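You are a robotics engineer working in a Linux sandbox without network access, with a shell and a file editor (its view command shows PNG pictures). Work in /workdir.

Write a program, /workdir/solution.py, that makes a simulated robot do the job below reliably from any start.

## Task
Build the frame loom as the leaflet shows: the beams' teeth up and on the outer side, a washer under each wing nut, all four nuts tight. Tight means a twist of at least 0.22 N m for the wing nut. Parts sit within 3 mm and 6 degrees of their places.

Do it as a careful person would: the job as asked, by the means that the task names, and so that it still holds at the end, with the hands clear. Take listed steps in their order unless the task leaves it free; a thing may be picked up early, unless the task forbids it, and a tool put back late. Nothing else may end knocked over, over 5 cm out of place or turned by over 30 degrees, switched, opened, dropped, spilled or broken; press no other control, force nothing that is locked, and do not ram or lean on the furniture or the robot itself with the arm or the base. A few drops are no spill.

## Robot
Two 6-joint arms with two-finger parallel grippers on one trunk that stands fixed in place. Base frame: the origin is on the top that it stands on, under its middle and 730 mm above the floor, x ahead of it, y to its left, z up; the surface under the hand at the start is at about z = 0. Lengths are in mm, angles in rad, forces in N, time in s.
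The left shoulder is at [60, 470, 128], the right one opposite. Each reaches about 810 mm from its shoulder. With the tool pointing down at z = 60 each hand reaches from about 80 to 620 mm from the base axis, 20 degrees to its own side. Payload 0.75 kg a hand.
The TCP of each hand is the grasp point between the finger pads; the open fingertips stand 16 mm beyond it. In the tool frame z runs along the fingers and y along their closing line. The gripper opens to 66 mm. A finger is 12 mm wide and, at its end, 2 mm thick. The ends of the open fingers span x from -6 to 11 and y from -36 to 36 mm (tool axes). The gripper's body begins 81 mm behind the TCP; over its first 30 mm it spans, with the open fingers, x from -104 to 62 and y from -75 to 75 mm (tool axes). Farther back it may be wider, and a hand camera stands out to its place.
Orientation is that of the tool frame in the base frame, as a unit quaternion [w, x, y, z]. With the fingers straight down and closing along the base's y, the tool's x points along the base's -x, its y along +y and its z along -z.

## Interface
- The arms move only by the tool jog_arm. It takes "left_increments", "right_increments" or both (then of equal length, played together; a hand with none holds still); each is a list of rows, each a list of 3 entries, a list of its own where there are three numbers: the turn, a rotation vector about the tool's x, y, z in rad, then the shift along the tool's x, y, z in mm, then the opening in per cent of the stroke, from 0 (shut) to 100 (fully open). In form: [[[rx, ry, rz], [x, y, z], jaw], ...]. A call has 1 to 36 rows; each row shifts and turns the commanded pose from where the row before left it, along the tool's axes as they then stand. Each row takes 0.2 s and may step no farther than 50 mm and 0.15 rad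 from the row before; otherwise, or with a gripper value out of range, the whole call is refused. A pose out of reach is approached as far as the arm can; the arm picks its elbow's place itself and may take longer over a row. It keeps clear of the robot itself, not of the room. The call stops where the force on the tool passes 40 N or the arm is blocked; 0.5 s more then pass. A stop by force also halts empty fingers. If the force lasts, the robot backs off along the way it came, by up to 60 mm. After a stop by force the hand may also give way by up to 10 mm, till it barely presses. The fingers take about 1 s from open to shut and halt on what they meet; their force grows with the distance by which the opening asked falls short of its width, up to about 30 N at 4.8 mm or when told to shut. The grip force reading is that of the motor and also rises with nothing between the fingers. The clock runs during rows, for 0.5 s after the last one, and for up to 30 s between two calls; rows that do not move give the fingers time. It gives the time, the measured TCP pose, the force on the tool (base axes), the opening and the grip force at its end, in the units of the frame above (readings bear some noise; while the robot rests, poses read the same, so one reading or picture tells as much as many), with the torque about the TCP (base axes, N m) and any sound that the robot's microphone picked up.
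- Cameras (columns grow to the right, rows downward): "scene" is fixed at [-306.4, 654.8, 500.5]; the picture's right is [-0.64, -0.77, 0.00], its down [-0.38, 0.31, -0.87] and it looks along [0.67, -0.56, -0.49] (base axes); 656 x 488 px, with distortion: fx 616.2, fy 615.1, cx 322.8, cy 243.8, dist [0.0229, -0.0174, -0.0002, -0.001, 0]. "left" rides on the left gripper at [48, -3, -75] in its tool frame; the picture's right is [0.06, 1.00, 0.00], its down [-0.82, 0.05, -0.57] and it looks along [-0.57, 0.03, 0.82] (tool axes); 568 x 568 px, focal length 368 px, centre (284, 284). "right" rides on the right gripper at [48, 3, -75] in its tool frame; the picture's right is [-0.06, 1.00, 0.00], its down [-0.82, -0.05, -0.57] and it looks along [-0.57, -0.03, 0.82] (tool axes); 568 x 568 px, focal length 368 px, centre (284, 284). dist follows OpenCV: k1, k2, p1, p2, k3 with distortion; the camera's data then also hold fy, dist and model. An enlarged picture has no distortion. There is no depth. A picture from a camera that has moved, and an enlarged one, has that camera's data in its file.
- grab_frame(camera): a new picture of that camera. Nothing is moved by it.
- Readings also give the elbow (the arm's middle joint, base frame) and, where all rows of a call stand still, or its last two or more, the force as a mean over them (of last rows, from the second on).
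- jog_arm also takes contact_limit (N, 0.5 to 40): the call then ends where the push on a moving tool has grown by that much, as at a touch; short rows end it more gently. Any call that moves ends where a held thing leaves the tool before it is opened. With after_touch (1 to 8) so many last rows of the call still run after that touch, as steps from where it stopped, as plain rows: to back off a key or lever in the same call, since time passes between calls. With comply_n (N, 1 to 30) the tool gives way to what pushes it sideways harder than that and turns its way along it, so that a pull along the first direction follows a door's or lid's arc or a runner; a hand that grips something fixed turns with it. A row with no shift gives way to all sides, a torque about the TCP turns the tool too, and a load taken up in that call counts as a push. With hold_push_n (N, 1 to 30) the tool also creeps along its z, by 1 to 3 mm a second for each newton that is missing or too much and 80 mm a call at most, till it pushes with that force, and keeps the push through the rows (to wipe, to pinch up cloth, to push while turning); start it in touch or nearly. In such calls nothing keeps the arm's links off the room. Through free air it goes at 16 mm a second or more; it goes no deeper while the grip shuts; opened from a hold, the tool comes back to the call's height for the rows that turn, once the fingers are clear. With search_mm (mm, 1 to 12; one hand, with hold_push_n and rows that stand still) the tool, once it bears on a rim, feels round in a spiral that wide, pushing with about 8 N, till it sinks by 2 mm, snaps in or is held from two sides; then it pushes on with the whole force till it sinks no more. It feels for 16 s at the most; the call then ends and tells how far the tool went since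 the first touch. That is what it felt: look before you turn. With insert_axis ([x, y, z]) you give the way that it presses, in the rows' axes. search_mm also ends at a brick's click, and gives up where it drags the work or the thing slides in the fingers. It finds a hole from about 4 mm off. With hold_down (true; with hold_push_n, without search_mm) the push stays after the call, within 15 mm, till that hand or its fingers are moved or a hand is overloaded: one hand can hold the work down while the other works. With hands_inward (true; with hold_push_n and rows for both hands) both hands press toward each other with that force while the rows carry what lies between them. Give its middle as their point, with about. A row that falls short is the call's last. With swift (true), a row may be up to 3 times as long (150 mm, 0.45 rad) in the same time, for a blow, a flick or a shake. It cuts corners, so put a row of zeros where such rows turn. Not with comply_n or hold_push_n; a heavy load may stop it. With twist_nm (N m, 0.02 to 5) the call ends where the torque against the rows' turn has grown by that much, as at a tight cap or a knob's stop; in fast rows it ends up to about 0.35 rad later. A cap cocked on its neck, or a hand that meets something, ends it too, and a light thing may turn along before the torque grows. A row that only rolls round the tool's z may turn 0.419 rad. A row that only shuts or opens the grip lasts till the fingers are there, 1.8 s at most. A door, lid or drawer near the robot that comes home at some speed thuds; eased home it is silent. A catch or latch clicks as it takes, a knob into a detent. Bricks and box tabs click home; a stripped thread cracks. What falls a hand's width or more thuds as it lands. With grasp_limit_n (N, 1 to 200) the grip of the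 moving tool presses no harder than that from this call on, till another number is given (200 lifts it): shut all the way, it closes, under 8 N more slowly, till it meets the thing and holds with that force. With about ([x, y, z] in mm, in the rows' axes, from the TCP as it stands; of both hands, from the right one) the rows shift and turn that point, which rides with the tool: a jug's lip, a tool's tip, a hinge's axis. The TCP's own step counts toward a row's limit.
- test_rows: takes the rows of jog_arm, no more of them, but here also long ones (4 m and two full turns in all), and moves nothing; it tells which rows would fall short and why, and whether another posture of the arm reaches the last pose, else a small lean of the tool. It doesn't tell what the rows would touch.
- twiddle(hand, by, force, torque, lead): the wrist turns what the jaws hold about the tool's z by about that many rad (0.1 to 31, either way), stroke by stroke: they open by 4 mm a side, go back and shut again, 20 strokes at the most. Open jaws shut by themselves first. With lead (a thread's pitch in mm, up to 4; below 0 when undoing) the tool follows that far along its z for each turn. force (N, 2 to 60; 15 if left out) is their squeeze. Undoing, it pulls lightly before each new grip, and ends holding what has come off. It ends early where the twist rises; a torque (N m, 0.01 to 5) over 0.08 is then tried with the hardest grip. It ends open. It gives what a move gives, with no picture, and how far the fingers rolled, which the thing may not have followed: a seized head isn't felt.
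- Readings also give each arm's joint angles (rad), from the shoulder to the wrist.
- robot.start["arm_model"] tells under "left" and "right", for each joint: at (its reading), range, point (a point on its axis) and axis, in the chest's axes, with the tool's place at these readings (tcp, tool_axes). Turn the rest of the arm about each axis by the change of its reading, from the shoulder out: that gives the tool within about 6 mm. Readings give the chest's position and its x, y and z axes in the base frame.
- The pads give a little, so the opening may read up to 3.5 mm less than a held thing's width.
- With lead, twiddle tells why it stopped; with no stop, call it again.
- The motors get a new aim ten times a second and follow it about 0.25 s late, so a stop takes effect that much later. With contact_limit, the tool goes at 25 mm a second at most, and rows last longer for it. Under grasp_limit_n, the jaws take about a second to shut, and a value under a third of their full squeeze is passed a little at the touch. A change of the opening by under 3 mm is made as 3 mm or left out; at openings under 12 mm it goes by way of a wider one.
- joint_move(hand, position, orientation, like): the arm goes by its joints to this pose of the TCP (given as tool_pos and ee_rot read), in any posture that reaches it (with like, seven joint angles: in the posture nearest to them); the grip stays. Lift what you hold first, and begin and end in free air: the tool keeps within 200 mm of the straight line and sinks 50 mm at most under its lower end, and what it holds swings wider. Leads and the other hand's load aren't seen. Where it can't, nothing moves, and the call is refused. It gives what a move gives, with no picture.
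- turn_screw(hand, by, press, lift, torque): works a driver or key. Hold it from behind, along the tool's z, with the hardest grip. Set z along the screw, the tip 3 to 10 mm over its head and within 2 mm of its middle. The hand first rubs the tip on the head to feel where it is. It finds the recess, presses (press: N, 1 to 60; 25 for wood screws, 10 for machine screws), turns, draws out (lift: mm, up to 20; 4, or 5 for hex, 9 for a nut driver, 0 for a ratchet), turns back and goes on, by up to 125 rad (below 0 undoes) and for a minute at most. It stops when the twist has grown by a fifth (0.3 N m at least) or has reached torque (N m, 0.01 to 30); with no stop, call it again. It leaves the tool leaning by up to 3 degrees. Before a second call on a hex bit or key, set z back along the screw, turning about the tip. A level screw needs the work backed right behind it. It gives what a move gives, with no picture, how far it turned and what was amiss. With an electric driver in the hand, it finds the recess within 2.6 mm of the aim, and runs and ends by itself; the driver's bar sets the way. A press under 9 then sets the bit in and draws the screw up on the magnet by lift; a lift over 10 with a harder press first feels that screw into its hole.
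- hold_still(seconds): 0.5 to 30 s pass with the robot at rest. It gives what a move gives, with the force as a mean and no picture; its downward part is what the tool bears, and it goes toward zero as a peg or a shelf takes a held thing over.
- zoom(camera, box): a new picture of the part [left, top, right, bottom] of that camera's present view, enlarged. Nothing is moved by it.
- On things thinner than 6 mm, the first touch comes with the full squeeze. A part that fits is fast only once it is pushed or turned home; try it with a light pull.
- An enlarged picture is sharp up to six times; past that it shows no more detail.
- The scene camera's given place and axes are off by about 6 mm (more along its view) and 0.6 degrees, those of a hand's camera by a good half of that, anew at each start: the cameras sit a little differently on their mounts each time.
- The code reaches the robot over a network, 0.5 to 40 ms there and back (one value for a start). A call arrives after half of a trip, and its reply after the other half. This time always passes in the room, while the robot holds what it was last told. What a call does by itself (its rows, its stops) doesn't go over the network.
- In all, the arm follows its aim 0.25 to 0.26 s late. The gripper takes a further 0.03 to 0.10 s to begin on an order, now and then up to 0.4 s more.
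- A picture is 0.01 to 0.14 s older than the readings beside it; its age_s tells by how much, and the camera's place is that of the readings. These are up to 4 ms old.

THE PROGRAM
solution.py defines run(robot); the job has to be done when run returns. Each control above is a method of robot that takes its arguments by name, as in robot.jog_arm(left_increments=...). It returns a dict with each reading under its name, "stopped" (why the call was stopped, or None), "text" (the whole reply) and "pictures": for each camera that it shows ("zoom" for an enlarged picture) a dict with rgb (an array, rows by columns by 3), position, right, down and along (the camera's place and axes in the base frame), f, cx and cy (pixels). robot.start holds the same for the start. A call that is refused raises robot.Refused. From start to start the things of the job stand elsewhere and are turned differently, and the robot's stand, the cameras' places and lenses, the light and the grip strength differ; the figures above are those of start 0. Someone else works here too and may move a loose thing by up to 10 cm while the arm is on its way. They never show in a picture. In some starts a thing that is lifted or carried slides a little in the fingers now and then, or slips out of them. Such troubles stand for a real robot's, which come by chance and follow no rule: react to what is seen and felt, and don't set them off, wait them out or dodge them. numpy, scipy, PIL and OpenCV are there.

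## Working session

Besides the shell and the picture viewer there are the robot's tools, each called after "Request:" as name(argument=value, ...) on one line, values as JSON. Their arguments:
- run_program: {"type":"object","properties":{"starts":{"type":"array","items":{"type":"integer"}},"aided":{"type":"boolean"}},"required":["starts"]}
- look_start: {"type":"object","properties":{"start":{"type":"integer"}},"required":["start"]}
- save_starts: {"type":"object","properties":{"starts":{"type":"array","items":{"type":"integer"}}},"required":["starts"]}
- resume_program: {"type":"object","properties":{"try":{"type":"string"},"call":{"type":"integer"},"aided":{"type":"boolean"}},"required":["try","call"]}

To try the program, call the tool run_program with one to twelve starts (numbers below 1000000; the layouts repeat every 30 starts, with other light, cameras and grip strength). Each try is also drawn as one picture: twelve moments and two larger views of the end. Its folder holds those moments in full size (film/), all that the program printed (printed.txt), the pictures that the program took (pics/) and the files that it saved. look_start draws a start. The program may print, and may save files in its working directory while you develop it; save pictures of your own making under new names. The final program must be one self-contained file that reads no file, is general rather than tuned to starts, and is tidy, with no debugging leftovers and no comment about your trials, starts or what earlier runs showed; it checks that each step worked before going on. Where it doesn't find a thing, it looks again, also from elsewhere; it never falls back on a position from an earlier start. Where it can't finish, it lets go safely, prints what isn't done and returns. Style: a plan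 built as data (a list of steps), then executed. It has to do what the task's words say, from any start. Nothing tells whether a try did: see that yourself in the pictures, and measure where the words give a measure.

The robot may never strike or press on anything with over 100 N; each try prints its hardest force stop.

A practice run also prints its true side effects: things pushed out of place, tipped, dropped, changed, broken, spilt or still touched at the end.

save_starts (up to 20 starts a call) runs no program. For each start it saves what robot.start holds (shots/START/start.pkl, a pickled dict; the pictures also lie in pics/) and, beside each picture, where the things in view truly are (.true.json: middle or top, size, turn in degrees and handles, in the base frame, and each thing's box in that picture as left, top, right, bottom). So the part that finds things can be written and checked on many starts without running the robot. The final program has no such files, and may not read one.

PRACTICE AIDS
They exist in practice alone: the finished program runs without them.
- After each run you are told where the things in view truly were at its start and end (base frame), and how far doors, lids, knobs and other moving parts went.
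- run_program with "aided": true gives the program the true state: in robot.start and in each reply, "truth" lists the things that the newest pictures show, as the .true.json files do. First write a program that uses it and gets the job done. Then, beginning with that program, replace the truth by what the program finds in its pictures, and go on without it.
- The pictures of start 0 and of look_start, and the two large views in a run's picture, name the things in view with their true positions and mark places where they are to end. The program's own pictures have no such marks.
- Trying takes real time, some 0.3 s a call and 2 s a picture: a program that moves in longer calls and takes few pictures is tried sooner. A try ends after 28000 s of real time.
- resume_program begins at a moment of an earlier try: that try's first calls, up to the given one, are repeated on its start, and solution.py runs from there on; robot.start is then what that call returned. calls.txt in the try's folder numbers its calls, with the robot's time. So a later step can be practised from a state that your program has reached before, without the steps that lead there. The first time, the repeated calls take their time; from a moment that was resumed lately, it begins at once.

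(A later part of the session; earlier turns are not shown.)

View /workdir/tmp/a118.jpg

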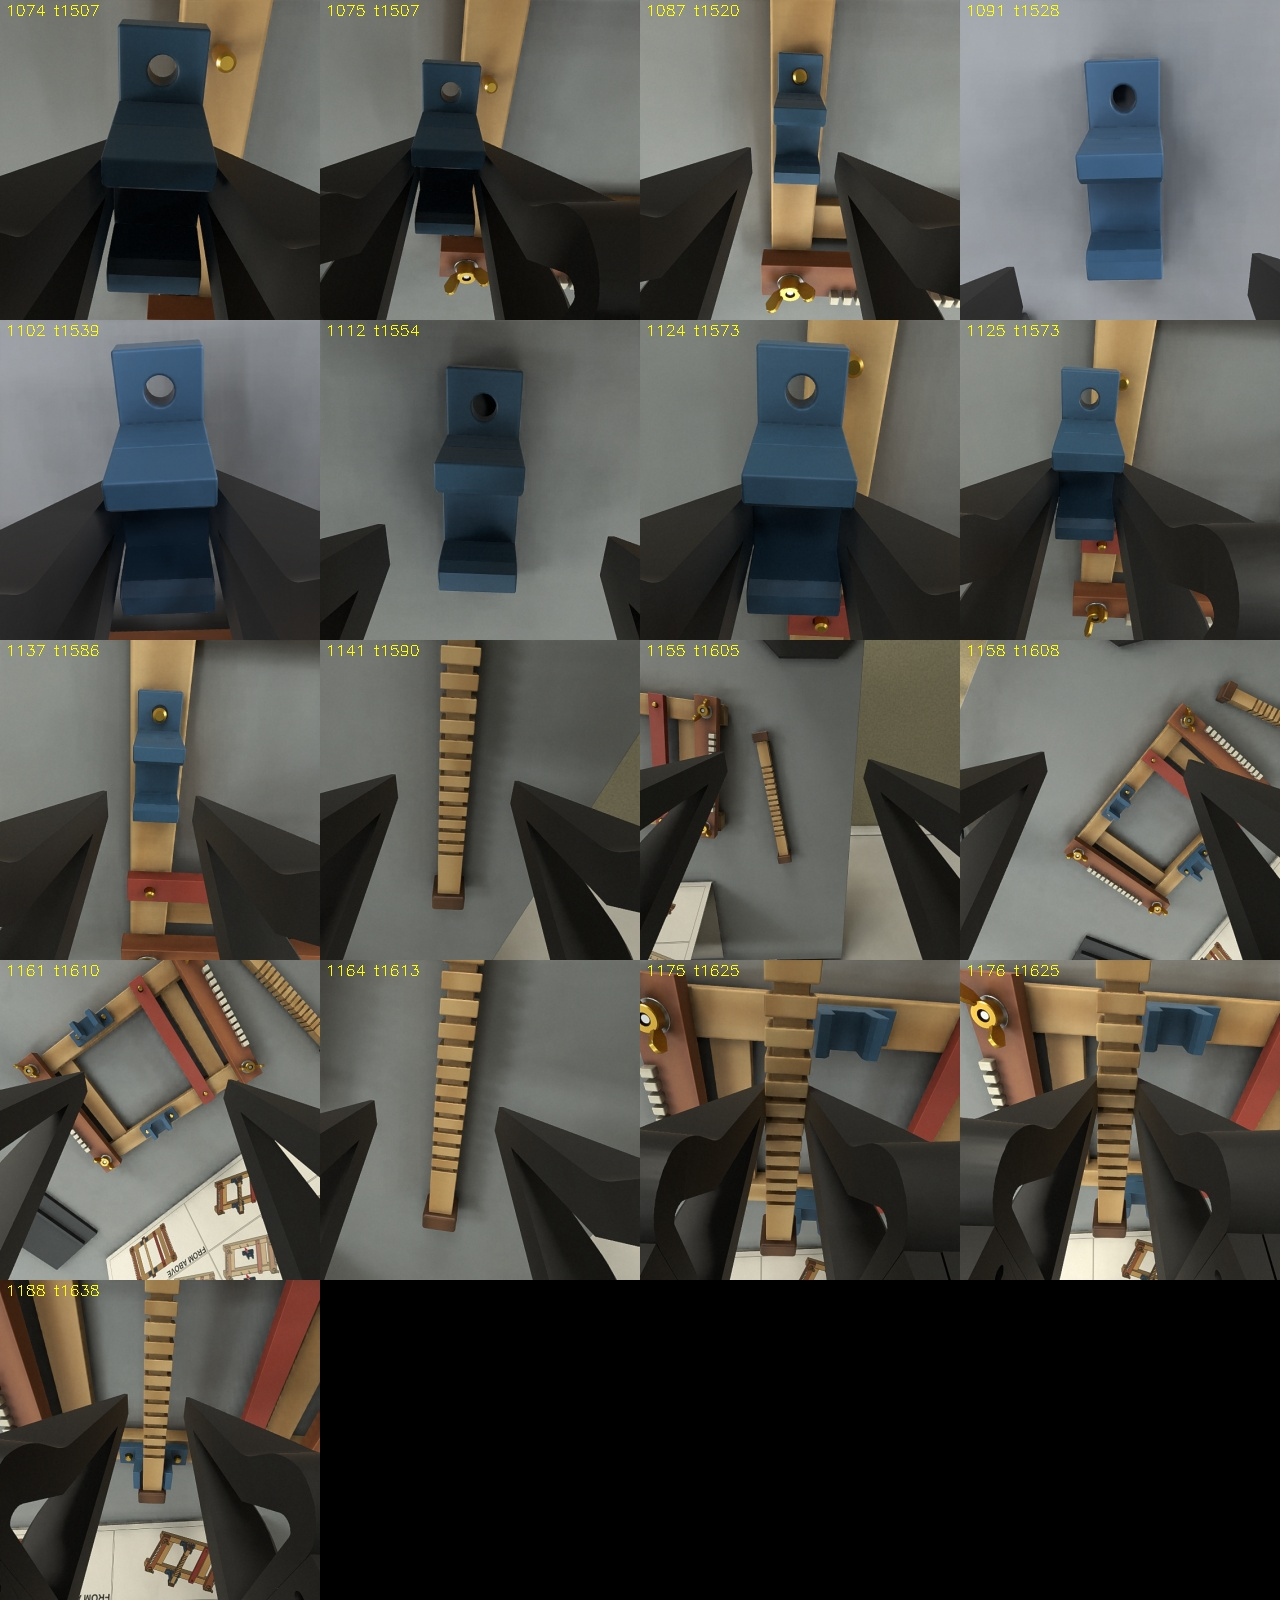

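View /workdir/tmp/a126.jpg

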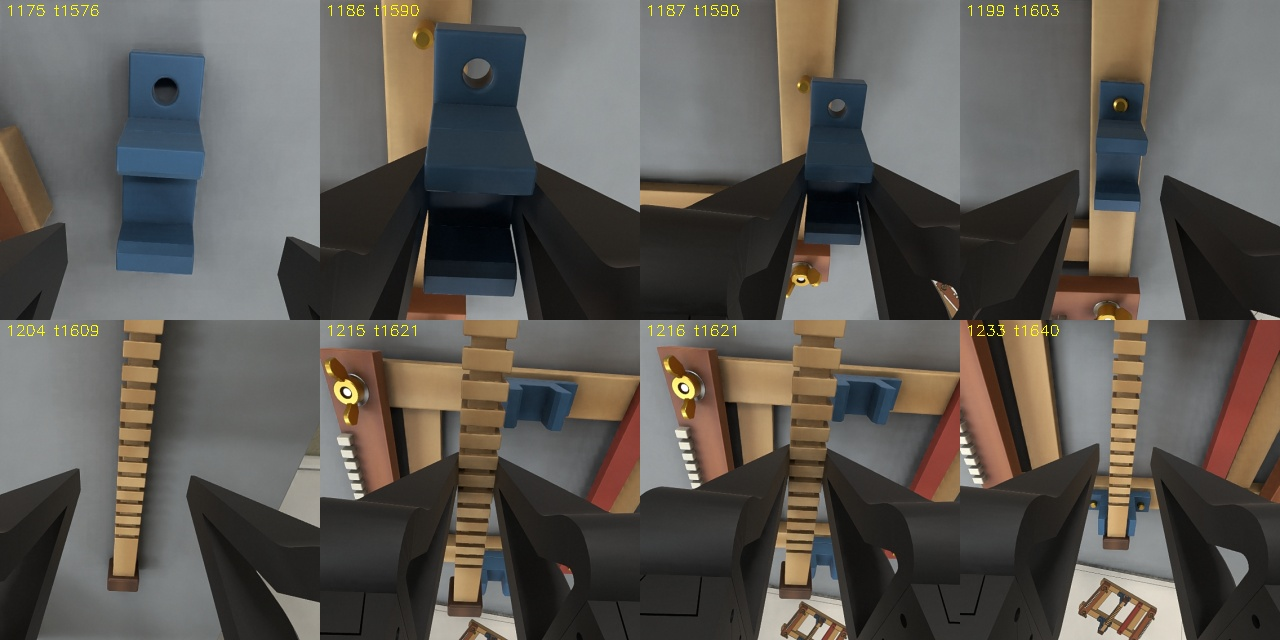

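```bash
cd /workdir; ls runs/054_start118/pics | sort -n | tail -16; python3 - <<'E'
import cv2,numpy as np,glob,os
d='/workdir/runs/054_start118'
cs=[(int(l.split()[0]),float(l.split()[1])) for l in open(d+'/calls.txt') if l.split()[-1] in('zoom','grab_frame')]
ps=[p for p in sorted(glob.glob(d+'/pics/*.png'),key=lambda p:int(os.path.basename(p).split('_')[0])) if not os.path.basename(p).startswith('000')]
ps=ps[len(ps)-len(cs):];cs=cs[len(cs)-len(ps):]
m={c:p for (c,t),p in zip(cs,ps)}
ims=[cv2.resize(cv2.imread(m[c]),(640,640)) for c in (1141,1164,1175,1188)]
cv2.imwrite('tmp/a.jpg',np.vstack([np.hstack(ims[:2]),np.hstack(ims[2:])]))
E
grep -h -A8 '"heddle bar"' shots/0/pics/000_scene.true.json | head -40; grep -n "BAR" src/*.py | head -50
```

```text
1202_zoom.json
1202_zoom.png
1217_left.json
1217_left.png
1220_zoom.json
1220_zoom.png
1223_zoom.json
1223_zoom.png
1226_zoom.json
1226_zoom.png
1237_zoom.json
1237_zoom.png
1238_zoom.json
1238_zoom.png
1250_zoom.json
1250_zoom.png
{"time_s": 0.0, "things": [{"name": "loom frame", "centre": [405.0, 100.0, 23.0], "size": [300.0, 198.0, 45.0], "yaw": -92.0, "tilt": 0, "foot_top_z": [0.0, 45.0], "box": [249, 186, 414, 303]}, {"name": "warp beam", "centre": [321.0, 314.0, 12.0], "size": [30.0, 210.0, 23.0], "yaw": -90.0, "tilt": 0, "foot_top_z": [0.0, 23.0], "box": [176, 273, 277, 353]}, {"name": "warp beam", "centre": [390.0, 371.0, 12.0], "size": [30.0, 210.0, 23.0], "yaw": -90.0, "tilt": 0, "foot_top_z": [0.0, 23.0], "box": [119, 267, 192, 340]}, {"name": "washer", "centre": [353.0, -146.0, 17.0], "size": [18.0, 18.0, 2.0], "yaw": 94.0, "tilt": 0, "foot_top_z": [16.0, 18.0], "box": [426, 204, 436, 210]}, {"name": "washer", "centre": [397.0, -143.0, 17.0], "size": [18.0, 18.0, 2.0], "yaw": 94.0, "tilt": 0, "foot_top_z": [16.0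, 18.0], "box": [407, 198, 417, 202]}, {"name": "washer", "centre": [441.0, -141.0, 17.0], "size": [18.0, 18.0, 2.0], "yaw": 94.0, "tilt": 0, "foot_top_z": [16.0, 18.0], "box": [389, 190, 399, 195]}, {"name": "washer", "centre": [485.0, -138.0, 17.0], "size": [18.0, 18.0, 2.0], "yaw": 94.0, "tilt": 0, "foot_top_z": [16.0, 18.0], "box": [373, 184, 382, 188]}, {"name": "heddle block", "centre": [164.0, 61.0, 20.0], "size": [64.0, 20.0, 40.0], "yaw": 94.0, "tilt": 0, "foot_top_z": [0.0, 40.0], "box": [413, 271, 452, 313]}, {"name": "heddle block", "centre": [343.0, -306.0, 20.0], "size": [64.0, 20.0, 40.0], "yaw": 170.0, "tilt": 0, "foot_top_z": [0.0, 40.0], "box": [474, 172, 505, 201]}, {"name": "heddle bar", "centre": [331.0, 468.0, 12.0], "size": [24.0, 222.0, 24.0], "yaw": 92.0, "tilt": 0, "foot_top_z": [0.0, 24.0], "box": [64, 303, 161, 410]}, {"name": "lease stick", "centre": [141.0, 254.0, 5.0], "size": [20.0, 200.0, 9.0], "yaw": -85.0, "tilt": 0, "foot_top_z": [0.0, 9.0], "box": [283, 321, 412, 410]}, {"name": "wing nut", "centre": [204.0, -230.0, 7.0], "size": [35.0, 14.0, 18.0], "yaw": 175.0, "tilt": 90, "foot_top_z": [0.0, 14.0], "box": [518, 222, 536, 233]}, {"name": "wing nut", "centre": [549.0, -191.0, 7.0], "size": [35.0, 14.0, 18.0], "yaw": -97.0, "tilt": 90, "foot_top_z": [0.0, 14.0], "box": [368, 170, 383, 178]}, {"name": "wing nut", "centre": [275.0, -212.0, 7.0], "size": [35.0, 14.0, 18.0], "yaw": 120.0, "tilt": 90, "foot_top_z": [0.0, 14.0], "box": [481, 212, 494, 222]}, {"name": "wing nut", "centre": [249.0, 9.0, 7.0], "size": [35.0, 14.0, 18.0], "yaw": 92.0, "tilt": 90, "foot_top_z": [0.0, 14.0], "box": [404, 256, 421, 268]}, {"name": "parts board", "centre": [421.0, -174.0, 8.0], "size": [130.0, 170.0, 16.0], "yaw": -86.0, "tilt": 0, "foot_top_z": [0.0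, 16.0], "box": [358, 175, 470, 224]}]}
src/25_parts.py:177:BAR = Kind('heddle bar', 1, bar_shape(), [WOOD, CAP], 180, slat_grips(10, 16))
src/25_parts.py:191:KINDS = [FRAME, BOARD, WARP_BEAM, STICK, BAR, BLOCK, NUT, WASHER]
src/60_hands.py:103:        for arm, marks in zip(self.arms, ((FRAME, STICK, BAR), (BOARD, FRAME, STICK))):
src/80_plan.py:16:    bar = Seat(BAR, 25, 0, RAIL + 20, [0, 180], 16, blocks)
```

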